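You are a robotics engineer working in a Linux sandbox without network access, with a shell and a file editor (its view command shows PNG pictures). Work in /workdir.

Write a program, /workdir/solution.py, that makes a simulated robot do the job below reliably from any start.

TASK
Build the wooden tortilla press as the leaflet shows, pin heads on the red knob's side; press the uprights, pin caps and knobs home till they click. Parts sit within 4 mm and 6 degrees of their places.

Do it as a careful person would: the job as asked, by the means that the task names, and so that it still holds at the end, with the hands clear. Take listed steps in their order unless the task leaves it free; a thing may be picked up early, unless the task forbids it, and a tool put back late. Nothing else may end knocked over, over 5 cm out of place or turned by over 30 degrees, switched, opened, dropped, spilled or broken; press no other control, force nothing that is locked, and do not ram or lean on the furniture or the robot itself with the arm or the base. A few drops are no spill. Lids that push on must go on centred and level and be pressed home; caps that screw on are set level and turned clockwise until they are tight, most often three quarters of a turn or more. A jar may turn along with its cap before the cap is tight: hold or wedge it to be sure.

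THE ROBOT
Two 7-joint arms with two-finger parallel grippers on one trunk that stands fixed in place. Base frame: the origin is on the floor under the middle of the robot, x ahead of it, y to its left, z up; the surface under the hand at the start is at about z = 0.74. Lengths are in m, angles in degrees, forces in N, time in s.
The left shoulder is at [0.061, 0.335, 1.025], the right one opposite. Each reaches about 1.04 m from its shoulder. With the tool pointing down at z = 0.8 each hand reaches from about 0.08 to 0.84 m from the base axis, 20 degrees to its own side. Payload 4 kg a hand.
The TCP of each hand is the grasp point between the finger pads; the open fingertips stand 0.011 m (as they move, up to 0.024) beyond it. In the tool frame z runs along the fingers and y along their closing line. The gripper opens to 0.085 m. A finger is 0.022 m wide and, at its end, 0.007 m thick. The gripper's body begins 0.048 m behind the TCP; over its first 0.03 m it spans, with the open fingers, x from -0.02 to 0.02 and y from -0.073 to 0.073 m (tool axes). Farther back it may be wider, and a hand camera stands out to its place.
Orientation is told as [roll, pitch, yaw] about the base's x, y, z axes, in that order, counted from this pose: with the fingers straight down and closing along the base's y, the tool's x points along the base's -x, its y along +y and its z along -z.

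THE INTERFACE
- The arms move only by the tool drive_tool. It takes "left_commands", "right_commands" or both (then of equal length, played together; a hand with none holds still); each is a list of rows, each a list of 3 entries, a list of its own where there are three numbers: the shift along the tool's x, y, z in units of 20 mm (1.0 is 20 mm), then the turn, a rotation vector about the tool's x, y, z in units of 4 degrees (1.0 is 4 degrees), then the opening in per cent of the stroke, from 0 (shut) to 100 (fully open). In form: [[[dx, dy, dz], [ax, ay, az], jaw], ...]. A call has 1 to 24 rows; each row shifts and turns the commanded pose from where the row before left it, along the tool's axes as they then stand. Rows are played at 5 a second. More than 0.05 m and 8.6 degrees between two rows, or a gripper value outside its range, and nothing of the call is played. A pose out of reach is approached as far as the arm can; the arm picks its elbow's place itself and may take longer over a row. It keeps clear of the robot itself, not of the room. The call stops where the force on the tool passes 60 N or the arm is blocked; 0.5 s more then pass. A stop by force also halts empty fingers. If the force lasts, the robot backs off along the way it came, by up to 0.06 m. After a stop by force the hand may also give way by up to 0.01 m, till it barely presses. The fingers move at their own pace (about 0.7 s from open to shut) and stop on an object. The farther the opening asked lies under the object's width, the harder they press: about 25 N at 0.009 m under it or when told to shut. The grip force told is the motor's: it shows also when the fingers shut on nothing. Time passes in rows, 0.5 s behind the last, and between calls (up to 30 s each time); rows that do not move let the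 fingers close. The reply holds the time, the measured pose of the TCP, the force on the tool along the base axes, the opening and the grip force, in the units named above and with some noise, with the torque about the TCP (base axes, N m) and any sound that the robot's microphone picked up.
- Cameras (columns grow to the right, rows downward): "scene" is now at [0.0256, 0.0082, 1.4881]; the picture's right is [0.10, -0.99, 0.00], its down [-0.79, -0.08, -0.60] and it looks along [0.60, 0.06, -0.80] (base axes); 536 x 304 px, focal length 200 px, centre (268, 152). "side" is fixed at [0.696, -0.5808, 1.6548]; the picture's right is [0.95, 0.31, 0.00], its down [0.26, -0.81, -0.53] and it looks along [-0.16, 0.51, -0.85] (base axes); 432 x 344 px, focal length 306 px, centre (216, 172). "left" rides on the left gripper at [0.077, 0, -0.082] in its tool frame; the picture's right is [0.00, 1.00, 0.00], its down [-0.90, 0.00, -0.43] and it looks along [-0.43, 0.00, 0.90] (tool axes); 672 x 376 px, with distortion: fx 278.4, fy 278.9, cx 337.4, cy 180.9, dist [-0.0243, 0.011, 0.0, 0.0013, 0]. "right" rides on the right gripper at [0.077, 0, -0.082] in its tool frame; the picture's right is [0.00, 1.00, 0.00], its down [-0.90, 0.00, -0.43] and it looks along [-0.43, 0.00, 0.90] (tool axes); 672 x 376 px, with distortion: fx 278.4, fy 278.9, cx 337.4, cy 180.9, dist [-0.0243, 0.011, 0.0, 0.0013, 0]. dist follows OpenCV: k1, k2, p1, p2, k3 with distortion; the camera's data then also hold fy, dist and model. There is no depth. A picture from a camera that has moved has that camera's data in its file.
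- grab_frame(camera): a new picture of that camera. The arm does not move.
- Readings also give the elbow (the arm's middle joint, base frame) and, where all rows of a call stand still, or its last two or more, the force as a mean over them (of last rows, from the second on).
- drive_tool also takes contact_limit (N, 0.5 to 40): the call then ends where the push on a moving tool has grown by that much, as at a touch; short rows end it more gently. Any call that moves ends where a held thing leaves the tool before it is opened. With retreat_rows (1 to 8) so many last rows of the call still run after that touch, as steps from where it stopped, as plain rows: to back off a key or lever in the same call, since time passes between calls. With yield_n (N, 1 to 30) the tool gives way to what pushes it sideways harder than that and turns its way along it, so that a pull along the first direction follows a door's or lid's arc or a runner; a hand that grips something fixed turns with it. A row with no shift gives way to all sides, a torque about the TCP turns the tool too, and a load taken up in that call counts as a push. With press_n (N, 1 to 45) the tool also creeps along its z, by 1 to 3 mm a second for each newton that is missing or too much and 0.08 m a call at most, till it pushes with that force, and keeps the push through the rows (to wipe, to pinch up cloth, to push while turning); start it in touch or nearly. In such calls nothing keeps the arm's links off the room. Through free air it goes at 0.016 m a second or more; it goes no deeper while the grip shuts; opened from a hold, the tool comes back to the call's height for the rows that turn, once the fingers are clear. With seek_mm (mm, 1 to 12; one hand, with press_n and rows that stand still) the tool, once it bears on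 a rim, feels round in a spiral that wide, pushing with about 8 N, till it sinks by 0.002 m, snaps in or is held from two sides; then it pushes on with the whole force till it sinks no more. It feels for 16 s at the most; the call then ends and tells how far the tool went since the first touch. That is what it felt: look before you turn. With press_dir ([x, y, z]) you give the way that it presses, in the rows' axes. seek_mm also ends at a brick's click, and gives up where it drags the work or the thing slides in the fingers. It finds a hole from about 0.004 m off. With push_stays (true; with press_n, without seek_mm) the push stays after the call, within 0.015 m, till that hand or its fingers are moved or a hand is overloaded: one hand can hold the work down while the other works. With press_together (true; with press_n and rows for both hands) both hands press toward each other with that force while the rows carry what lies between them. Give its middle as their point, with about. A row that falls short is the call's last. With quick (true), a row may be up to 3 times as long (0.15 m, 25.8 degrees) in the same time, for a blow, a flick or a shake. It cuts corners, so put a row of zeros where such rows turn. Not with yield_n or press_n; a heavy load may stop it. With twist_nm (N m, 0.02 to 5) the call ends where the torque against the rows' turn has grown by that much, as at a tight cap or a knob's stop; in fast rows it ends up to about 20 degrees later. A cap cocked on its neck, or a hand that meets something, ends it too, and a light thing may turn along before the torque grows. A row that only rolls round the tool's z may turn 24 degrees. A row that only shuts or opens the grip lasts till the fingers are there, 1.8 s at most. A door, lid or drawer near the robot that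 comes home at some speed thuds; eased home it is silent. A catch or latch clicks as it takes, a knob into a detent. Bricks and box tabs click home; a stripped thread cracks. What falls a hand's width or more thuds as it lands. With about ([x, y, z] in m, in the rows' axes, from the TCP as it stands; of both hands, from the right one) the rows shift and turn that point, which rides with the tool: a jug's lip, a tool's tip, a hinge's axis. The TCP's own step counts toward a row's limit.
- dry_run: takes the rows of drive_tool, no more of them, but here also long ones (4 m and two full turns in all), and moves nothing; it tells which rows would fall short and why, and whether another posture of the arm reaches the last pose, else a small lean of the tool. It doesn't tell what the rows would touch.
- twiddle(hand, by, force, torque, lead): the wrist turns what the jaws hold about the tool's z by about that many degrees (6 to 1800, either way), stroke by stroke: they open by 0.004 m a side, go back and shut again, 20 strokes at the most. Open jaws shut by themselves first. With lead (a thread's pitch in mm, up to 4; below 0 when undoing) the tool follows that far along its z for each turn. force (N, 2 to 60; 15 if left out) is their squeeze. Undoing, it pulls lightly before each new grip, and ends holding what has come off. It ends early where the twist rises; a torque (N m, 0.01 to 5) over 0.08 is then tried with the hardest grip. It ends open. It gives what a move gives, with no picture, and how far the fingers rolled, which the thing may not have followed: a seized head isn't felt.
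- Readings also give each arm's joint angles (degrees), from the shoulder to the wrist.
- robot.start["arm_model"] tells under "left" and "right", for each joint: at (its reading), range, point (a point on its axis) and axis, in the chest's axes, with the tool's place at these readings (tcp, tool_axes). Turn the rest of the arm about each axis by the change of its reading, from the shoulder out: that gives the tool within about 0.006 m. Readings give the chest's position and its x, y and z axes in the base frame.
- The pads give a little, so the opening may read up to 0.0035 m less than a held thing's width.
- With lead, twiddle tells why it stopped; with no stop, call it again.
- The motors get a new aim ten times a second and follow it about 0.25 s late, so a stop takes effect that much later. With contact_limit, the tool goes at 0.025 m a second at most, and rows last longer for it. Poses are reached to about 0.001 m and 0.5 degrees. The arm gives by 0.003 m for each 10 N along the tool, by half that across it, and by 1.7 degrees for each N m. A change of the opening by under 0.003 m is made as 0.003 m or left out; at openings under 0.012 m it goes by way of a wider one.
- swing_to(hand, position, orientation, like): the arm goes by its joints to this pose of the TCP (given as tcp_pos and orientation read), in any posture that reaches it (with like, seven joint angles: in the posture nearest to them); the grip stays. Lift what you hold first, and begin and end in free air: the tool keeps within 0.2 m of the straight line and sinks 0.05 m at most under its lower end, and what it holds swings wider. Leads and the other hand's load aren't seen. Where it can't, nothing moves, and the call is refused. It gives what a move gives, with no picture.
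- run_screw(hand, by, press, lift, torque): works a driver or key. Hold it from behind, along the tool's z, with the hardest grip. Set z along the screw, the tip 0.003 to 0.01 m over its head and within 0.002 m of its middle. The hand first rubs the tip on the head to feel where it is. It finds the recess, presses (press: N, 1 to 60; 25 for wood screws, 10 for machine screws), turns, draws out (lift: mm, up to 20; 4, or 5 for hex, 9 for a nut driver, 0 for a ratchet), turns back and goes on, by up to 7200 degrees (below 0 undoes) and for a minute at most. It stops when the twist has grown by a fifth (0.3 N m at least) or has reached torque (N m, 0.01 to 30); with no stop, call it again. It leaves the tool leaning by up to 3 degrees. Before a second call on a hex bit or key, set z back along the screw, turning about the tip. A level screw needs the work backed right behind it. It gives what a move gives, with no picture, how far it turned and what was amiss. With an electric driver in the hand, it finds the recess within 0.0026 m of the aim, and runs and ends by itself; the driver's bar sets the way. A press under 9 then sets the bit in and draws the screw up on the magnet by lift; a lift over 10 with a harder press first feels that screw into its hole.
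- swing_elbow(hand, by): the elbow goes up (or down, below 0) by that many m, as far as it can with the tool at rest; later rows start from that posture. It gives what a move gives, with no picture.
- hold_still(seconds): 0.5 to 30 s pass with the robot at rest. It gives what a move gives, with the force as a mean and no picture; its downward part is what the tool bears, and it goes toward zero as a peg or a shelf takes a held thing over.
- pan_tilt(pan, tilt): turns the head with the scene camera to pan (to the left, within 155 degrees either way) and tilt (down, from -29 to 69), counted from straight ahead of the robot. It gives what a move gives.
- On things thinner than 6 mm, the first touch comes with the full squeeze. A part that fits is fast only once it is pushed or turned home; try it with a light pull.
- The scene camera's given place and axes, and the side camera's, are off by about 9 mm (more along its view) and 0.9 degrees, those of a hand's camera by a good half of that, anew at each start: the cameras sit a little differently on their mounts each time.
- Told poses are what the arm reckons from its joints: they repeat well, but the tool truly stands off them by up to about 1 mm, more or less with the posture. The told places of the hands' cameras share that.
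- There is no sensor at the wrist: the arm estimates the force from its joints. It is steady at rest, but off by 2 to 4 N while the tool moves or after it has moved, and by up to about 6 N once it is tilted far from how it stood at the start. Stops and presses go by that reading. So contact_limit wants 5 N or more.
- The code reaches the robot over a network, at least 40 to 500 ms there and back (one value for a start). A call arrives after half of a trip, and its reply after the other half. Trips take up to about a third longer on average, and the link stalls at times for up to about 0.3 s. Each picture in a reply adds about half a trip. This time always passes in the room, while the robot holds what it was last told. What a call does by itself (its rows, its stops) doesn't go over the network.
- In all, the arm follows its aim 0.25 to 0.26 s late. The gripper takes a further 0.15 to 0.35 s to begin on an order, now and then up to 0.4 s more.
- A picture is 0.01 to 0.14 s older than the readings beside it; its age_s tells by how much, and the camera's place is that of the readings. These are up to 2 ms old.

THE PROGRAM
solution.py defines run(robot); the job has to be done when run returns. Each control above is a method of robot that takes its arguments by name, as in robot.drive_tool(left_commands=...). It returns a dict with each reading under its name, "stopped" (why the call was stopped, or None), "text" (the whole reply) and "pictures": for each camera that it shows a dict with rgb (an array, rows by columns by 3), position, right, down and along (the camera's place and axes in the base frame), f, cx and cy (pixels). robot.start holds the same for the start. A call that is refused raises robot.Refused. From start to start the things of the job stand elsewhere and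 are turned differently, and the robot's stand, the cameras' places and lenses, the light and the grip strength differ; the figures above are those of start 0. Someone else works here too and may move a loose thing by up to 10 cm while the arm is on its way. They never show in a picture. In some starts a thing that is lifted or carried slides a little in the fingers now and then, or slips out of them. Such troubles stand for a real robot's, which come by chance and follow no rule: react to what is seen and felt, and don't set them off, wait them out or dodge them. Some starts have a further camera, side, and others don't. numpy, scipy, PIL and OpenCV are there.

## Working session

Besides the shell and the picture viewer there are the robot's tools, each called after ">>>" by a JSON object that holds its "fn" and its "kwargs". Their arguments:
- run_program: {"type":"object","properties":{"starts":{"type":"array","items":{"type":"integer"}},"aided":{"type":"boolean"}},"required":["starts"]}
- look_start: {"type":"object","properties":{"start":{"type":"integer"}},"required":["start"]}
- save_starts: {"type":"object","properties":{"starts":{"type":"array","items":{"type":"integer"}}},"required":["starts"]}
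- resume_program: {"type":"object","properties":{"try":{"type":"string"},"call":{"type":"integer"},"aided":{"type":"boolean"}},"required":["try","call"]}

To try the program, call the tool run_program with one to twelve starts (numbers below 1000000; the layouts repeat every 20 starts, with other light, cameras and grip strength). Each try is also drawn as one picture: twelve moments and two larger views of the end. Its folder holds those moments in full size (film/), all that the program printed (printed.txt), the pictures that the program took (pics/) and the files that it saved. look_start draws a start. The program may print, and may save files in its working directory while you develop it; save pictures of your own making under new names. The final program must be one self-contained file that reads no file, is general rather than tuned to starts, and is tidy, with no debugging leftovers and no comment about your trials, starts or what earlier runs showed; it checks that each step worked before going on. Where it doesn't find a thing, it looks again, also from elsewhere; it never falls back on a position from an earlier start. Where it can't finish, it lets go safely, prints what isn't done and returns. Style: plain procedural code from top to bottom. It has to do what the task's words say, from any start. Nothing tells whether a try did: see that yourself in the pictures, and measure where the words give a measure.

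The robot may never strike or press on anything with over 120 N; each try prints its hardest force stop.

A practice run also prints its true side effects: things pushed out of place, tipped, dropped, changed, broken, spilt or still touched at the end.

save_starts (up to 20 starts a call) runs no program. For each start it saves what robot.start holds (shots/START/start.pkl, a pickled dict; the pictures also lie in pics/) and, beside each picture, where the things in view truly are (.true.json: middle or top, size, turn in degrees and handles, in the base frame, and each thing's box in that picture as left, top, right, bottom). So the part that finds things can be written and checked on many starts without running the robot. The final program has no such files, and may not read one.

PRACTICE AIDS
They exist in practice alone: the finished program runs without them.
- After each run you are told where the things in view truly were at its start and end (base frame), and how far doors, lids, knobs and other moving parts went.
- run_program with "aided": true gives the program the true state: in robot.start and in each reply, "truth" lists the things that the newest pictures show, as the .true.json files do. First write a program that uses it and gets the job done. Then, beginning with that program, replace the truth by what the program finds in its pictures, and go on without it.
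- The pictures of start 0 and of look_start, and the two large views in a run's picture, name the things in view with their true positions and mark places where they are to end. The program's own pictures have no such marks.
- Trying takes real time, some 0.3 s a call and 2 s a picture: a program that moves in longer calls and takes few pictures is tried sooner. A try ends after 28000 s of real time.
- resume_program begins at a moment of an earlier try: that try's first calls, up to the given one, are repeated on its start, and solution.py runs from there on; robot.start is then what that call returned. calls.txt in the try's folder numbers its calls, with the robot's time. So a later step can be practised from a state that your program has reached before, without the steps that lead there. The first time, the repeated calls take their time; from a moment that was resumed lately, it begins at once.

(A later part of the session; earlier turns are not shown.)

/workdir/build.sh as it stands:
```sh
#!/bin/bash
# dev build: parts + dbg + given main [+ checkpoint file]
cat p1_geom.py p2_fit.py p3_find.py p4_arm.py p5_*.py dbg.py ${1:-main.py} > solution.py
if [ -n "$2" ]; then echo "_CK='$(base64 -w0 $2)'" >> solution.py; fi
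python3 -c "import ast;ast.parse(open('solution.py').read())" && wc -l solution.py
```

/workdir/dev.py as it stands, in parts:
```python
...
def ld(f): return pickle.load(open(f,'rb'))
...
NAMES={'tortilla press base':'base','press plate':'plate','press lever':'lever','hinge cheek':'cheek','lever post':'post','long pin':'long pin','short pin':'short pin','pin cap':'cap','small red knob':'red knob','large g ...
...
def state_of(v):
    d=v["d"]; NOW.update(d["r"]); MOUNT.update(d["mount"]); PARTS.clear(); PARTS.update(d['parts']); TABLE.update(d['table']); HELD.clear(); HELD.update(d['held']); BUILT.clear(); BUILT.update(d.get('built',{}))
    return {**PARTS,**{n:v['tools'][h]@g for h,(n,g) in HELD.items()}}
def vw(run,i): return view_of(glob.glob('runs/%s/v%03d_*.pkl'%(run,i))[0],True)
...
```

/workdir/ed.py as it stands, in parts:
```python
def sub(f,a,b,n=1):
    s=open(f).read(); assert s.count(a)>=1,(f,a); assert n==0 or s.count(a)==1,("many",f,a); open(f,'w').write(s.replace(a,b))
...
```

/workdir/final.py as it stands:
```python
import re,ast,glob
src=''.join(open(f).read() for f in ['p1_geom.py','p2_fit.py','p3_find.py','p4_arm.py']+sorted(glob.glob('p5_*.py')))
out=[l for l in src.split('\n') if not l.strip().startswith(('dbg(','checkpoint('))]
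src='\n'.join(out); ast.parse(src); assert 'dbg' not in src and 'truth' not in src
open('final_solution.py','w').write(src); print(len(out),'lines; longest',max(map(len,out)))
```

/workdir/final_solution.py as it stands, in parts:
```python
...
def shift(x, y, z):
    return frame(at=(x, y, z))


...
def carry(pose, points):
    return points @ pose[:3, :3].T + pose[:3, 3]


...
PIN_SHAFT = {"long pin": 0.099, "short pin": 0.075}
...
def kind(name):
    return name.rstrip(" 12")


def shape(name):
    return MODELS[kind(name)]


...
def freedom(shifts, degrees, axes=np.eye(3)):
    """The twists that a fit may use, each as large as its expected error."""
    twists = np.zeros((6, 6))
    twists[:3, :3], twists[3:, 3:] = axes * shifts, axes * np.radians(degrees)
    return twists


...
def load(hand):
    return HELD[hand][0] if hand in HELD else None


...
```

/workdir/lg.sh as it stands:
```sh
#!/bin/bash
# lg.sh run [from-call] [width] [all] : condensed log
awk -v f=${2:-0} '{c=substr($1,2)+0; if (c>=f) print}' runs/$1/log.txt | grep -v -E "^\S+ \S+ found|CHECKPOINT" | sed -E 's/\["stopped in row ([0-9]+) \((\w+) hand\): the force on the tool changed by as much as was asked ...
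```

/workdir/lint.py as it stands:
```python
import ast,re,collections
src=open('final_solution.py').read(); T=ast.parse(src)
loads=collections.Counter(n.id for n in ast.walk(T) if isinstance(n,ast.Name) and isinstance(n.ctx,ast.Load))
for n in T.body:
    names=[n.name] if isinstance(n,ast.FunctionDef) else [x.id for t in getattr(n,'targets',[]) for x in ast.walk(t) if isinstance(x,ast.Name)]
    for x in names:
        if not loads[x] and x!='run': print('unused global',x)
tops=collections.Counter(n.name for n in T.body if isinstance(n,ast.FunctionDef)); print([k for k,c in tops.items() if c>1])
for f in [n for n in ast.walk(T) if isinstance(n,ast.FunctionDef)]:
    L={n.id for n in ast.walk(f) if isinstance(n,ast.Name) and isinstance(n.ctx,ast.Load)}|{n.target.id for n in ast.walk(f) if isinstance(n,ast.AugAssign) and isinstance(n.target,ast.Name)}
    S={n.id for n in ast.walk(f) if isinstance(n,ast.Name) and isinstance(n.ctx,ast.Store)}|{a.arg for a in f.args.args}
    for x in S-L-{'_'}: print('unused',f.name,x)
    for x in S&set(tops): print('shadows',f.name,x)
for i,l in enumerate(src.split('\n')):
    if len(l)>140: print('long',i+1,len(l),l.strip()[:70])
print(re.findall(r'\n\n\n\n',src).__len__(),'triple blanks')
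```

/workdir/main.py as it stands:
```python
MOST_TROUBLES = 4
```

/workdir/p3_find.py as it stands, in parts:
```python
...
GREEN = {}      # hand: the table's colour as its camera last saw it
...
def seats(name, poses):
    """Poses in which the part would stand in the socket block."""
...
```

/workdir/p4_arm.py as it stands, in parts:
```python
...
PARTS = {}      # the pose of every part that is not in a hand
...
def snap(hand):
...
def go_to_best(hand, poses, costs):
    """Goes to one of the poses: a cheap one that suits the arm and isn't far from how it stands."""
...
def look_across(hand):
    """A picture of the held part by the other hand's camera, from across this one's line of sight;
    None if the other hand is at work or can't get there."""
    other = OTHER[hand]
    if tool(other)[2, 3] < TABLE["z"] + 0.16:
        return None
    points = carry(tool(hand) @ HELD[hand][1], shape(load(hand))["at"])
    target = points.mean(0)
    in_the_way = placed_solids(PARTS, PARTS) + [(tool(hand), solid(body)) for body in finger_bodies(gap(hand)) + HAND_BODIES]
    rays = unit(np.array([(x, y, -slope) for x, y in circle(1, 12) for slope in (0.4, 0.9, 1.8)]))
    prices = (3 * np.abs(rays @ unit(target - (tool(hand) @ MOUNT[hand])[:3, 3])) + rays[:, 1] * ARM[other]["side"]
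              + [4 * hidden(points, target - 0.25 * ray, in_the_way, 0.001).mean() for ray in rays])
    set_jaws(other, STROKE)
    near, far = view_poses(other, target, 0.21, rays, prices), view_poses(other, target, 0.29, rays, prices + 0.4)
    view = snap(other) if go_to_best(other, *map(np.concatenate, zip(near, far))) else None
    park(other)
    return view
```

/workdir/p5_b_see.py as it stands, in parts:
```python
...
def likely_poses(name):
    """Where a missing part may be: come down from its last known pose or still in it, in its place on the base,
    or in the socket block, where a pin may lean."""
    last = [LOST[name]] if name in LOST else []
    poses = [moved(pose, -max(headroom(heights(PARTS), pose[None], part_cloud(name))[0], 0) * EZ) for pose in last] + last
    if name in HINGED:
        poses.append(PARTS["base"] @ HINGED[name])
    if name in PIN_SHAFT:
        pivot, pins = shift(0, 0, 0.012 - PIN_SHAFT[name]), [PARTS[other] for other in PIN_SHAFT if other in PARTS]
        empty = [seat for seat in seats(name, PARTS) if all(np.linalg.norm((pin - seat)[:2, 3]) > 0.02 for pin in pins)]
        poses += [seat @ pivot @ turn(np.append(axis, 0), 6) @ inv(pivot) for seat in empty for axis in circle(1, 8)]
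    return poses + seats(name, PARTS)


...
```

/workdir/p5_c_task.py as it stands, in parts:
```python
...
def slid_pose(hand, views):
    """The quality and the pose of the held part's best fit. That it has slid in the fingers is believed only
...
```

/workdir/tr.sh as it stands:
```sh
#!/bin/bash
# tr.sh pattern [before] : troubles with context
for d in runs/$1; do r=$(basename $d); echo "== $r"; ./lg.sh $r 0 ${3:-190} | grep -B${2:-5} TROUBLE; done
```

```bash
cd /workdir && python3 final.py && python3 lint.py && cat par.sh && cat > t68.py <<'E'
"two-view grip checks with several sways of the other camera"
from dev import *
import re
for d in sys.argv[1:]:
    log=open(d+'/log.txt').read()
    GREEN.update(ld(sorted(glob.glob(d+'/ck*.pkl'))[0])['GREEN'])
    for m in re.finditer(r'\] (?:grip )?across [^\n]* (\d+)\n',log):
        k=int(m.group(1)); vs=[vw(d[5:],k-1),vw(d[5:],k)]; W=state_of(vs[0]); h=vs[0]['hand']; n=load(h)
        if n is None: continue
        T=[x for v in vs for x in v['d']['r']['truth'] if NAMES.get(x['name'])==kind(n)]
        if not T: continue
        out=[]
        for s in (0.0002,0.001,0.002):
            vs[1]['sway']=freedom((s,)*3,(0,0,0))
            q,p=slid_pose(h,vs)
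            t=min(T,key=lambda x:np.linalg.norm(carry(p,shape(n)['middle'])-x['centre']))
            out.append('%.2f %.1f %.0f'%(q,1000*np.linalg.norm(carry(p,shape(n)['middle'])-t['centre']),np.degrees(np.arccos(min(p[2,2],1)))-t['tilt']))
        print(d[5:],k,n,'|',' | '.join(out),flush=True)
E
time ./par.sh t68.py runs/03[3-6]_start* > o68.txt 2>&1; cat o68.txt
```

```text
2492 lines; longest 140
[]
shadows likely_poses pin
0 triple blanks
#!/bin/bash
# par.sh script a b c ... : splits the arguments over two processes
export OMP_NUM_THREADS=1 OPENBLAS_NUM_THREADS=1 OPENCV_FOR_THREADS_NUM=1
s=$1; shift; A=(); B=(); i=0; for x in "$@"; do if [[ $x == -* ]]; then A+=($x); B+=($x); elif (( i++ % 2 == 0 )); then A+=($x); else B+=($x); fi; done
python3 $s "${A[@]}" > o1.txt 2>&1 & python3 $s "${B[@]}" > o2.txt 2>&1; wait; cat o1.txt o2.txt
033_start60 50 cheek 2 | 0.71 0.8 0 | 0.73 1.0 0 | 0.72 1.0 0
033_start60 57 plate | 0.63 0.8 -0 | 0.72 0.9 -0 | 0.76 1.0 -0
033_start60 70 cap 1 | 0.60 0.5 0 | 0.65 0.4 0 | 0.68 0.4 0
033_start60 82 red knob | 0.67 1.0 -1 | 0.70 1.0 -1 | 0.69 1.0 -1
033_start62 39 cheek 2 | 0.60 2.1 1 | 0.83 1.4 1 | 0.84 1.4 0
033_start62 45 plate | 0.56 0.4 -0 | 0.65 1.3 -0 | 0.65 1.4 -0
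033_start62 94 red knob | 0.74 2.9 -0 | 0.76 3.0 -0 | 0.78 3.0 -0
033_start62 133 post 2 | 0.83 1.0 -0 | 0.83 0.5 -0 | 0.83 0.5 -1
033_start64 59 red knob | 0.70 1.4 -0 | 0.72 1.4 -0 | 0.71 1.4 -0
033_start64 64 post 2 | 0.41 13.3 -1 | 0.44 13.2 -1 | 0.43 13.4 0
033_start64 68 post 2 | 0.89 1.0 0 | 0.89 1.0 0 | 0.89 1.2 -0
033_start64 108 post 1 | 0.81 5.2 1 | 0.78 1.3 0 | 0.79 1.4 0
033_start66 35 plate | 0.59 0.6 -1 | 0.69 0.8 -1 | 0.75 1.0 -1
033_start66 37 plate | 0.53 1.2 -1 | 0.75 1.4 -0 | 0.76 1.5 -0
033_start66 55 cap 1 | 0.57 0.7 -0 | 0.57 0.6 -0 | 0.60 0.5 -0
033_start66 105 post 2 | 0.74 0.4 -0 | 0.78 0.6 0 | 0.77 0.7 0
033_start66 132 cap 1 | 0.59 0.8 3 | 0.60 0.8 3 | 0.61 0.8 3
033_start66 134 cap 1 | 0.70 0.8 -0 | 0.70 0.8 -0 | 0.70 0.8 -0
033_start69 25 cheek 1 | 0.77 1.0 -1 | 0.78 1.0 -1 | 0.78 1.0 -1
033_start69 67 red knob | 0.78 0.7 0 | 0.78 0.7 -0 | 0.77 0.7 -0
033_start69 85 post 2 | 0.80 0.2 -0 | 0.79 0.3 -0 | 0.78 0.5 -0
033_start71 75 post 2 | 0.79 0.8 0 | 0.77 0.9 0 | 0.78 1.0 0
034_start67 61 red knob | 0.65 0.7 -1 | 0.61 0.7 -1 | 0.63 0.7 -1
034_start67 69 post 2 | 0.72 1.0 0 | 0.87 0.8 0 | 0.87 1.0 0
034_start73 57 red knob | 0.55 0.4 -3 | 0.58 0.5 -3 | 0.75 0.8 -1
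034_start73 71 post 1 | 0.84 0.3 -2 | 0.84 0.2 -2 | 0.84 0.2 -2
034_start73 85 post 2 | 0.69 2.0 -1 | 0.74 1.3 -1 | 0.69 1.2 -1
034_start76 47 long pin | 0.58 8.4 -9 | 0.50 1.5 0 | 0.61 9.7 -10
034_start76 49 long pin | 0.48 1.7 1 | 0.47 1.7 1 | 0.66 12.0 -11
034_start76 67 red knob | 0.66 1.2 -2 | 0.73 1.5 -2 | 0.71 1.7 -2
034_start76 75 post 2 | 0.74 0.9 0 | 0.75 0.9 0 | 0.75 0.9 0
034_start76 115 green knob | 0.63 1.3 0 | 0.65 1.4 0 | 0.65 1.4 0
034_start78 65 red knob | 0.61 0.7 0 | 0.59 0.7 0 | 0.66 0.7 0
034_start78 83 post 2 | 0.81 1.4 0 | 0.80 1.4 0 | 0.80 1.4 0
034_start80 36 long pin | 0.74 0.5 -180 | 0.74 0.6 -180 | 0.74 0.5 -180
034_start80 38 long pin | 0.48 0.7 0 | 0.52 0.7 0 | 0.54 0.7 0
034_start80 40 long pin | 0.49 1.8 -0 | 0.50 1.4 -0 | 0.50 1.1 -1
034_start80 47 cap 2 | 0.62 0.5 7 | 0.60 0.4 7 | 0.58 1.1 11
034_start80 59 red knob | 0.46 1.3 -1 | 0.53 1.3 -1 | 0.56 1.3 -1
034_start80 67 post 1 | 0.72 0.5 -0 | 0.76 0.8 -0 | 0.76 1.0 -0
034_start80 78 post 2 | 0.73 1.0 0 | 0.77 0.9 0 | 0.78 1.1 0
034_start82 67 red knob | 0.54 1.0 -1 | 0.55 1.0 -1 | 0.55 1.0 -1
034_start82 90 post 1 | 0.80 1.0 -0 | 0.86 1.0 -0 | 0.77 1.2 -1
035_start79 152 red knob | 0.58 0.9 7 | 0.69 0.4 1 | 0.72 0.4 1
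035_start79 176 red knob | 0.64 0.6 -1 | 0.69 0.2 -1 | 0.72 0.4 -1
036_start201 47 cheek 2 | 0.67 0.3 0 | 0.71 0.2 0 | 0.76 0.4 0
036_start201 93 post 1 | 0.65 1.5 -1 | 0.66 1.5 -2 | 0.66 2.0 -2
036_start201 123 green knob | 0.63 0.6 -1 | 0.66 1.3 -0 | 0.70 2.1 -0
036_start203 70 cap 1 | 0.68 0.8 1 | 0.68 0.8 1 | 0.67 0.8 1
036_start203 81 red knob | 0.64 0.6 -2 | 0.66 0.7 -2 | 0.66 0.7 -2
036_start205 61 red knob | 0.68 1.7 -2 | 0.64 1.8 -2 | 0.64 1.9 -2
036_start205 75 post 2 | 0.88 0.7 -0 | 0.87 0.9 -0 | 0.87 0.9 -0
036_start207 50 cap 2 | 0.63 0.6 0 | 0.69 1.5 0 | 0.71 1.5 0
036_start207 62 red knob | 0.73 0.8 -1 | 0.75 0.5 -1 | 0.76 0.4 -1
036_start207 70 post 1 | 0.82 0.5 0 | 0.81 0.5 0 | 0.81 0.6 0
036_start209 25 cheek 1 | 0.77 0.4 -1 | 0.80 1.0 -2 | 0.80 1.3 -2
036_start209 67 red knob | 0.75 0.7 -1 | 0.74 0.6 -1 | 0.73 0.5 -1
036_start211 16 cheek 1 | 0.72 1.1 1 | 0.74 1.4 1 | 0.72 1.7 1
036_start211 32 plate | 0.57 1.0 0 | 0.62 1.1 1 | 0.67 1.4 0
033_start61 63 cap 1 | 0.63 0.6 -0 | 0.61 0.6 -0 | 0.61 0.7 -0
033_start61 74 red knob | 0.56 1.9 -1 | 0.63 1.6 -1 | 0.64 1.5 -1
033_start61 92 post 1 | 0.77 0.9 0 | 0.77 1.0 0 | 0.77 1.0 0
033_start61 104 short pin | 0.66 2.6 -4 | 0.69 0.9 -4 | 0.63 1.1 -3
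033_start61 106 short pin | 0.58 0.6 -2 | 0.54 0.8 -3 | 0.51 1.7 -3
033_start63 30 cheek 1 | 0.66 1.0 -0 | 0.67 1.1 -0 | 0.67 1.1 -0
033_start63 32 cheek 1 | 0.64 1.6 -2 | 0.64 1.7 -2 | 0.64 1.7 -2
033_start65 33 cheek 1 | 0.74 0.7 -0 | 0.71 1.3 -2 | 0.76 1.6 -1
033_start65 63 red knob | 0.54 1.1 -1 | 0.55 1.2 -1 | 0.56 1.3 -1
033_start65 87 red knob | 0.62 0.7 -1 | 0.74 0.5 -2 | 0.76 0.5 -2
033_start65 95 post 2 | 0.77 0.7 -1 | 0.80 0.7 -1 | 0.81 0.8 -1
033_start65 103 post 1 | 0.85 0.3 1 | 0.86 0.3 1 | 0.86 0.3 1
033_start68 35 cheek 1 | 0.59 2.2 -2 | 0.58 2.3 -2 | 0.58 2.3 -2
033_start68 65 red knob | 0.53 2.4 5 | 0.57 1.2 7 | 0.52 2.7 -13
033_start68 79 post 2 | 0.77 0.7 -1 | 0.78 0.8 -0 | 0.79 0.9 -1
033_start68 84 post 2 | 0.74 0.3 -0 | 0.74 0.3 -0 | 0.74 0.3 -0
033_start68 87 post 2 | 0.84 0.6 0 | 0.84 0.5 0 | 0.84 0.5 0
033_start70 61 red knob | 0.58 1.2 -1 | 0.61 1.2 -1 | 0.62 1.2 -1
033_start70 119 green knob | 0.60 1.2 -7 | 0.61 1.3 -7 | 0.62 1.3 -7
033_start75 29 cheek 2 | 0.76 0.6 0 | 0.80 0.4 0 | 0.80 0.5 0
033_start75 73 post 1 | 0.61 0.9 -0 | 0.61 1.0 0 | 0.64 0.8 0
034_start72 33 cheek 2 | 0.66 0.8 -2 | 0.75 0.9 -2 | 0.76 1.0 -2
034_start72 50 plate | 0.72 2.4 1 | 0.74 1.9 1 | 0.78 1.7 1
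034_start72 74 red knob | 0.67 1.3 -1 | 0.75 1.4 -1 | 0.76 1.5 -1
034_start72 84 post 2 | 0.80 0.7 -0 | 0.81 0.6 -0 | 0.82 0.7 -0
034_start74 33 cheek 1 | 0.77 1.7 1 | 0.76 1.9 1 | 0.76 2.0 1
034_start74 79 post 1 | 0.80 0.8 0 | 0.81 1.1 0 | 0.81 1.2 0
034_start77 83 short pin | 0.62 3.8 1 | 0.59 4.2 1 | 0.66 0.5 0
034_start77 85 short pin | 0.60 3.6 0 | 0.61 3.4 0 | 0.63 3.4 0
034_start79 45 long pin | 0.66 1.0 0 | 0.68 1.0 0 | 0.67 1.0 0
034_start79 53 long pin | 0.80 2.5 -25 | 0.82 2.3 -24 | 0.84 2.7 -24
034_start81 37 cheek 2 | 0.79 1.6 0 | 0.80 1.6 0 | 0.80 1.7 0
034_start81 79 red knob | 0.70 1.3 -2 | 0.71 1.3 -2 | 0.72 1.4 -2
034_start86 60 long pin | 0.70 0.6 -8 | 0.69 0.5 -8 | 0.69 0.5 -8
034_start86 84 post 1 | 0.80 0.9 1 | 0.83 0.9 1 | 0.84 1.1 1
034_start86 95 post 2 | 0.81 0.7 0 | 0.82 0.4 0 | 0.81 0.3 0
036_start200 44 cap 1 | 0.67 1.1 -1 | 0.69 1.2 -1 | 0.68 1.3 -1
036_start200 46 cap 1 | 0.66 1.3 0 | 0.66 1.3 0 | 0.68 1.2 0
036_start200 89 red knob | 0.70 0.2 -1 | 0.80 0.2 -1 | 0.79 0.3 -1
036_start200 143 cap 1 | 0.63 0.4 1 | 0.63 0.4 1 | 0.62 0.4 1
036_start202 27 cheek 1 | 0.67 1.4 0 | 0.67 0.7 0 | 0.69 0.7 0
036_start202 69 red knob | 0.56 0.2 -1 | 0.60 0.4 -1 | 0.68 0.2 -1
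036_start204 31 cheek 1 | 0.68 0.5 0 | 0.68 0.5 0 | 0.68 0.5 0
036_start204 61 red knob | 0.60 1.6 0 | 0.71 1.6 0 | 0.76 1.7 0
036_start210 50 long pin | 0.53 2.5 -24 | 0.57 6.6 -22 | 0.55 6.3 -22
036_start210 55 long pin | 0.61 0.8 -0 | 0.70 1.0 1 | 0.76 1.3 1
036_start210 74 red knob | 0.59 0.7 1 | 0.66 0.8 -1 | 0.70 1.3 -1
036_start210 82 post 1 | 0.90 0.9 0 | 0.90 1.2 0 | 0.89 1.5 0
real	4m3.793s
user	7m9.744s
sys	0m1.042s
```

```bash
cd /workdir && cat > e.py <<'E'
from ed import *
sub('p4_arm.py','''    view = snap(other) if go_to_best(other, *map(np.concatenate, zip(near, far))) else None
''','''    there = go_to_best(other, *map(np.concatenate, zip(near, far)))
    view = {**snap(other), "sway": freedom((0.001,) * 3, (0, 0, 0))} if there else None
''')
sub('p5_b_see.py','''        pivot, pins = shift(0, 0, 0.012 - PIN_SHAFT[name]), [PARTS[other] for other in PIN_SHAFT if other in PARTS]
        empty = [seat for seat in seats(name, PARTS) if all(np.linalg.norm((pin - seat)[:2, 3]) > 0.02 for pin in pins)]
''','''        pivot, taken = shift(0, 0, 0.012 - PIN_SHAFT[name]), [PARTS[other] for other in PIN_SHAFT if other in PARTS]
        empty = [seat for seat in seats(name, PARTS) if all(np.linalg.norm((pose - seat)[:2, 3]) > 0.02 for pose in taken)]
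''')
E
python3 e.py && python3 final.py && python3 lint.py && cat fake.py | head -80 && time ./par.sh fake.py 0 3 6 9 12 15 17 19 2>&1 | tail -30
```

```text
2493 lines; longest 140
[]
0 triple blanks
"""offline kinematic stand-in: tests the planning only"""
import sys,time,traceback
exec(open('dev.py').read())
VERB='-v' in sys.argv
class Refused(Exception): pass
class Fake:
    Refused=Refused
    def __init__(s,start):
        s.start=start; s.q={h:np.radians(start[h+'_joint angles']) for h in HANDS}; s.jaw={h:100. for h in HANDS}; s.t=0; s.calls=0; s.swings=0; s.loaded_swings=0; s.notes=[]; s.low=9
        s.pose={h:s.fk(h) for h in HANDS}
    def fk(s,h):
        R,p,_,_=forward(h,s.q[h][None]); return frame(R[0],p[0])
    def reply(s):
        r={'stopped':None,'text':'','clock':s.t,'pictures':{}}
        for h in HANDS:
            P=s.pose[h]; r[h+'_tcp_pos']=list(P[:3,3]); r[h+'_orientation']=list(Rotation.from_matrix(P[:3,:3]@TOOL_DOWN).as_euler('xyz',degrees=True))
            r[h+'_joint angles']=list(np.degrees(s.q[h])); r[h+'_elbow']=list(forward(h,s.q[h][None])[3][0,3]); r[h+'_force']=[0,0,0]; r[h+'_gripper_force']=0
            r[h+'_finger_gap']=max(s.jaw[h]/100*STROKE, NOW.get(h+' grasp',{'width':0})['width'] if h in HELD or s.__dict__.get('grab')==h else 0)
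        return r
    def drive_tool(s,left_commands=None,right_commands=None,**o):
        s.calls+=1
        for h,rows in (('left',left_commands),('right',right_commands)):
            if not rows: continue
            assert len(rows)<=24
            path=[]; P=s.pose[h]
            for d,a,j in rows:
                if np.linalg.norm(d)*.02>.05 or np.linalg.norm(a)*4>8.6: raise Refused('row too long')
                P=P@frame(Rotation.from_rotvec(np.radians(np.array(a)*4.)).as_matrix(),np.array(d)*.02); path.append(P); s.jaw[h]=j
            tr=follow(h,s.q[h][None],np.array(path)[None])[0]
            lo,hi=ARM[h]['range'].T; ok=((tr>lo)&(tr<hi)).all(1)
            if not ok.all():
                s.notes.append('short %s in %s'%(h,[f.name for f in traceback.extract_stack()][-6:-3]))
                k=np.argmin(ok)
                if k: s.q[h]=tr[k-1]; s.pose[h]=path[k-1]
            else: s.q[h]=tr[-1]; s.pose[h]=P
            if any(np.linalg.norm(r[0])>0 for r in rows):
                st=[f.name for f in traceback.extract_stack()]
                if not any(n in st for n in ('feel','drag','shift_both','draw_base_near','leave_end')) and st[-5:-3]!=['release','slide']:
                    top=heights({n:p for n,p in world().items() if n!=load(h)}); g=s.reply()[h+'_finger_gap']
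                    hr=headroom(top,np.array(path),np.vstack(hand_cloud(g))).min()
                    if hr<0: s.notes.append('hit %.0f %s in %s'%(hr*1000,h,st[-7:-3]))
        s.t+=len(left_commands or right_commands)*.2+.8
        r=s.reply()
        if o.get('press_n',0)>30 or (left_commands and right_commands): r['text']='heard: snap'
        return r
    def swing_elbow(s,hand,by):
        a,c=postures(hand,s.pose[hand][None]); a=a[0]; z=forward(hand,a)[3][:,3,2]; z0=forward(hand,s.q[hand][None])[3][0,3,2]
        ok=np.isfinite(c[0])&(a[:,5]*s.q[hand][5]>0)&(np.abs(a-s.q[hand]).max(1)<1.6)&(z<z0+by)&(z>z0); s.notes.append('elbow')
        if ok.any(): s.q[hand]=follow(hand,a[ok][z[ok].argmax()][None],s.pose[hand][None,None])[0,0]
        return s.reply()
    def dry_run(s,**k): s.calls+=1; return {}
    def swing_to(s,hand,position,orientation,like):
        if int(abs(np.sum(like)-np.degrees(s.q[hand]).sum()))%4==0: s.notes.append('refused'); raise Refused('no way')
        s.q[hand]=np.radians(like); s.pose[hand]=s.fk(hand); s.t+=6; s.calls+=1; s.swings+=1; s.loaded_swings+=hand in HELD; return s.reply()
def dbg(*a):
    if VERB and a[0] not in('felt','shut','sits','pressed home','pushed','squeeze','eased','start') or a[0] in('TROUBLE','drag'): print('   ',*[np.round(x,3) if isinstance(x,(np.ndarray,float)) else x for x in a])
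    if a[0]=='take': STAT.append('%s%s:%.1f%s'%(a[2][0],a[1].split()[0][:2] if 'knob' in a[1] or 'pin' in a[1] else a[1][:2],a[4],'L' if a[-1] else ''))
    if a[0]=='drag': STAT.append('DRAG')
def checkpoint(*a,**k): pass
def rel(*a): return ''
def F(h): return ''
def truth_of(n): return ''
def lean_of(p): return round(float(np.degrees(np.arccos(np.clip(-p[2,2],-1,1)))))
def dev_start(r,steps): return 'start'
def snap(hand): return {'id':0}
def confirm(*a,**k): return True
def confirm_hinged(*a): pass
def refit(*a,**k): return 1,None
def check_grip(*a): return True
def holds_on(h): return True
_lo=look_over
def look_over(hand,name,job):
    _lo(hand,name,job)
    if kind(name)=='cap': note(name,seated(name,job))
def take_stock(o): survey(o)
def get_bearings(o):
    survey(o)
    for hand in HANDS[::-1]:
        park(OTHER[hand]); side=ARM[hand]['side']
        for x,y in ((0.8, 0), (0.1, -0.8 * side), (-0.3, 0.2 * side), (0.4, 0.6 * side)): look(hand, middle_of("base"), 0.25, unit(np.array([x, y, -1.0])))
START 0     drag post 2 [0.022 0.012 0.   ]
The press is built.
  t=620 cpu=32 calls=345 swings=5/0 | lba:0.2 rch:1.0 lch:1.5 lpl:0.4 rlo:1.6 lca:3.1 rre:0.3 rpo:0.3 DRAG rpo:1.9L rpo:0.6 rle:1.0 rsh:1.1 lca:2.8 rgr:0.2 | refused
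START 6 The press is built.
  t=665 cpu=41 calls=374 swings=2/0 | lba:0.1 rch:3.0 rch:3.1L rch:0.8 lpl:0.5 llo:2.7L llo:1.3 rca:3.4 lre:0.1 rpo:0.5 rpo:5.8L lpo:2.1 lle:0.9 lsh:2.6L lsh:1.2 rca:2.9 lgr:0.2
START 12 The press is built.
  t=614 cpu=35 calls=343 swings=4/0 | lba:0.1 lch:0.2 rch:3.4L rch:1.5 lpl:0.6 rlo:1.5 lca:3.1 rre:0.2 rpo:0.3 rpo:3.8L rpo:0.9 rle:0.7 rsh:1.3 lca:2.7 lgr:0.2 | refused
START 17     drag post 2 [0.   0.07 0.  ]
The press is built.
  t=613 cpu=31 calls=344 swings=2/0 | lba:0.1 lch:2.7L lch:0.8 lch:1.2 lpl:0.5 llo:1.4 rca:3.1 lre:0.3 lpo:0.6 DRAG rpo:2.6 lle:0.8 lsh:1.2 rca:2.7 rgr:0.2
START 3     drag cheek 1 [ 0.022 -0.013  0.   ]
    drag post 2 [0.025 0.    0.   ]
The press is built.
  t=616 cpu=42 calls=351 swings=1/0 | lch:0.5 DRAG lch:2.6L lch:0.9 lpl:0.6 rlo:1.7 rca:5.2L rca:3.6 lre:0.2 rpo:0.3 DRAG rpo:1.2 lle:0.5 lsh:1.2 rca:2.8 lgr:0.3
START 9     drag cheek 1 [0.024 0.006 0.   ]
    drag cheek 2 [ 0.039 -0.023  0.   ]
The press is built.
  t=610 cpu=34 calls=353 swings=1/0 | DRAG lch:2.0 DRAG rch:2.3L rch:1.0 lpl:0.7 rlo:1.5 lca:2.8 rre:0.2 rpo:0.2 rpo:2.6L rpo:0.7 rle:0.5 rsh:1.2 lca:2.9 rgr:0.2
START 15 The press is built.
  t=612 cpu=52 calls=350 swings=1/0 | lch:0.4 rch:2.5L rch:0.7 lpl:0.5 rlo:1.6 lca:3.0 lre:0.3 rpo:3.1L lpo:0.7 rpo:3.9L rpo:0.8 lle:0.7 lsh:1.3 lca:2.8 rgr:0.2 | refused
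START 19     drag cheek 1 [-0.012  0.043  0.   ]
The press is built.
  t=677 cpu=41 calls=370 swings=6/0 | lba:0.2 rch:3.2L rch:0.7 DRAG rch:0.9 lpl:0.9 rlo:1.6 rca:3.5 lre:0.2 rpo:1.8 rpo:3.2L lpo:1.3 lle:0.5 lsh:1.2 rca:2.6 rgr:0.3 | refused
real	2m55.217s
user	5m15.596s
sys	0m1.806s
```

```bash
cd /workdir && ./tr.sh '036_start20[036]*' 7 210; ./tr.sh '036_start210*' 7 210
```

```text
== 036_start200
[332 648s/76] squeeze 22 (([-3.8, 20.8, 8.8]), ([3.2, -16.4, 1.9]), ([0.6683, 0.0789, 0.8166])) (([-0.3, -19.8, 2.3]), ([-3.4, 13.6, 0.8]), ([0.6697, -0.0746, 0.802 ]))
[333 651s/76] squeeze 29 (([-3.4, 23.8, 4.3]), ([4. , -24.5, 5.2]), ([0.669 , 0.0731, 0.8166])) (([-2. , -28. , 3.3]), ([-4.8, 21.4, 0.7]), ([0.6701, -0.0747, 0.8021]))
[334 654s/76] squeeze 36 (([-3. , 28.6, 8.2]), ([5.4, -34.7, 6.2]), ([0.6722, 0.0654, 0.8207])) (([-0.5, -35.2, 3. ]), ([-7.5, 28.7, 1.1]), ([0.6702, -0.0739, 0.8023]))
[335 656s/76] squeeze 42 (([-6.6, 36.3, 11.3]), ([7.5, -45.4, 9.1]), ([0.6731, 0.0621, 0.8236])) (([-0.9, -41.1, 5.8]), ([-9.8, 35.3, 1.3]), ([0.6703, -0.0737, 0.8025]))
[336 659s/76] squeeze 46 (([0.1, -7.7, 1.5]), ([7.9, -54.3, 13.6]), ([0.6671, 0.0163, 0.8286])) (([-4.4, 6. , 1.1]), ([-12.6, 41. , 3. ]), ([0.649 , -0.0264, 0.8057]))
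[337 664s/76] squeeze 46 (([-3.7, 16.1, 2.8]), ([11.7, -85.2, 13.2]), ([0.6762, 0.006 , 0.8237])) (([2.2, -18.6, 0.8]), ([-17.1, 70.2, 2.3]), ([0.6589, -0.0187, 0.8028]))
[338 664s/76] REFUSED the rows must be a list of 1 to 24 entries
[338 664s/76] TROUBLE the rows must be a list of 1 to 24 entries Traceback (most recent call last):
--
Refused: the rows must be a list of 1 to 24 entries

[357 695s/78] confirm base 0.1979 [0.9 0.8]
[357 695s/84] STEP 3 long pin
[363 711s/84] grip cap 1 0.0 [-0.3 -0.1 -0.2] [0. 0.2 -0. ]
[368 719s/85] confirm cap 1 0.006 [1. 0.]
[368 719s/85] TROUBLE the cap 1 isn't where it was 
--
[706 1342s/134] take lever left cost 2.9553 lean 15 15 open 0.032 False
[726 1382s/134] bring lever 0.1068 0.032 15
[730 1388s/135] grip lever 0.5869 [0. -0.1 -0.2] [-0. 0.3 0. ]
[738 1400s/136] grip lever 0.5701 [0.1 0. -0.5] [0. -0.1 0. ]
[740 1406s/137] felt [-0.6 0.8 0.2] [0.5 0.1 -0.1] [-2.9 -0.5 1.7]
[742 1408s/137] base check 0.7329
[747 1416s/138] sits lever [0.2 2. 0.1] [0.5 0.1 0.1] lever err [-0.1 0.2 1.3] tilt 0/0
[747 1416s/138] TROUBLE the lever isn't fully in its place 
== 036_start203
[292 531s/85] pushed [0. 0. 1.1] [0. 0.] [1.9 3.2 -0.2]
[297 537s/85] sits long pin [0.3 -0.1 0.7] [0. -0.] long pin err [0.2 -0.4 0.4] tilt 90/90
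[297 537s/85] STEP 4 cap
[297 537s/105] take cap 1 right cost 5.358 lean 45 45 open 0.036 True
[311 577s/105] grip cap 1 0.4507 [-0.1 0.1 -0.2] [0. -0.2 -0. ]
[315 586s/106] grip cap 1 0.547 [-0.6 -0. 0. ] [-0. 0.7 0. ]
[320 594s/107] confirm cap 1 0.2813 [3.6 0.9]
[320 594s/107] TROUBLE the cap 1 isn't where it was 
== 036_start206
[582 992s/116] {'contact_limit': 7} [touch 8]
[582 992s/116] felt [-0.5 0.4 0.5] [-0.2 -0.2 -0.2] [0.2 -0.1 -0.7]
[584 993s/117] base check 0.4842
[589 1000s/117] sits lever [0.1 0.7 0.2] [-0.2 -0.2 -0.1] lever err [0.9 1. 0.1] tilt 0/0
[589 1000s/117] STEP 9 short pin
[589 1000s/119] take short pin left cost 2.6648 lean 60 60 open 0.036 True
[601 1021s/119] {} ['stopped in row 3 (left hand): the held thing left the tool; the commanded pose is now the measured one']
[603 1022s/119] TROUBLE the short pin has slipped out of the fingers 
[676 1142s/131] make out short pin [0.6232 -0.2943 0.7906] [0.41 0.4 0.4 0.4 0.39 0.37]
[676 1142s/131] STEP 8 lever
[676 1142s/131] STEP 9 short pin
[676 1142s/131] TROUBLE no short pin is found 
--
[766 1286s/145] make out short pin [0.63 0.19 0.8207] [0.11 0.11 0.1 0.1 0.1 0.1 ]
[785 1318s/149] make out short pin [0.6199 -0.2941 0.8125] [0.51 0.5 0.5 0.5 0.5 0.32]
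[785 1318s/149] hunted short pin 0.51 short pin err [0.3 1.3 -1.1] tilt 0/173
[785 1318s/149] STEP 8 lever
[785 1318s/149] STEP 9 short pin
[785 1318s/150] take short pin right cost 2.595 lean 52 52 open 0.036 True
[790 1328s/150] confirm short pin 0.1894 [0.3 0. ]
[790 1328s/150] TROUBLE the short pin isn't where it was 
== 036_start210
[241 413s/77] sits plate [-0.1 -0.2 -0.2] [-0.1 -0. -0. ] plate err [0.6 -1.6 -0.1] tilt 0/0
[241 413s/77] STEP 3 long pin
[241 413s/78] take long pin right cost 1.4473 lean 38 38 open 0.036 False
[259 441s/79] bring long pin 1.3645 0.026 53
[275 466s/79] felt [0.9 1. 13.8] [-0. -0.] [-1.8 -4. 0.7]
[277 467s/80] base check 0.1759
[279 469s/81] base followed 0.1772 base err [6.1 -54.2 0.1] tilt 0/0
[281 474s/81] TROUBLE the long pin doesn't go into its place 
--
[603 977s/132] bring post 2 0.3006 0.044 44
[617 997s/133] felt [-0.8 -0.2 1.1] [0.3 -0. ] [-1.5 2.6 4.9]
[619 998s/134] base check 0.6537
[620 1001s/134] {'press_n': 36} ['heard: snap']
[620 1001s/134] pressed home [-2.6 0.4 -20.5] [1. -0.4] [-2.7 0.9 22.2]
[625 1008s/134] sits post 2 [-0.9 -0.2 -0.2] [0. 0.] post 2 err [-1.3 -0.2 0.4] tilt 0/0
[625 1008s/134] STEP 8 lever
[625 1008s/135] TROUBLE the lever can't be grasped 
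--
[677 1088s/146] make out lever [0.4852 0.1721 0.752 ] [0.92 0.91 0.91 0.9 0.9 0.9 ]
[677 1088s/146] hunted lever 0.9156 lever err [0.3 -0.6 -0.7] tilt 5/5
[677 1088s/146] STEP 8 lever
[677 1088s/146] drag lever [-0.0225 0.039 0. ]
[679 1099s/147] poke lever left 20 0.2768
[685 1108s/147] {'contact_limit': 5} [touch 4]
[691 1117s/147] confirm lever 0.1275 [4.2 2.9]
[691 1117s/147] TROUBLE the lever didn't slide as it should 
```

```bash
cd /workdir && mkdir -p bak && cp p*.py dbg.py bak/ && ./build.sh main.py
```

```text
2602 solution.py
```

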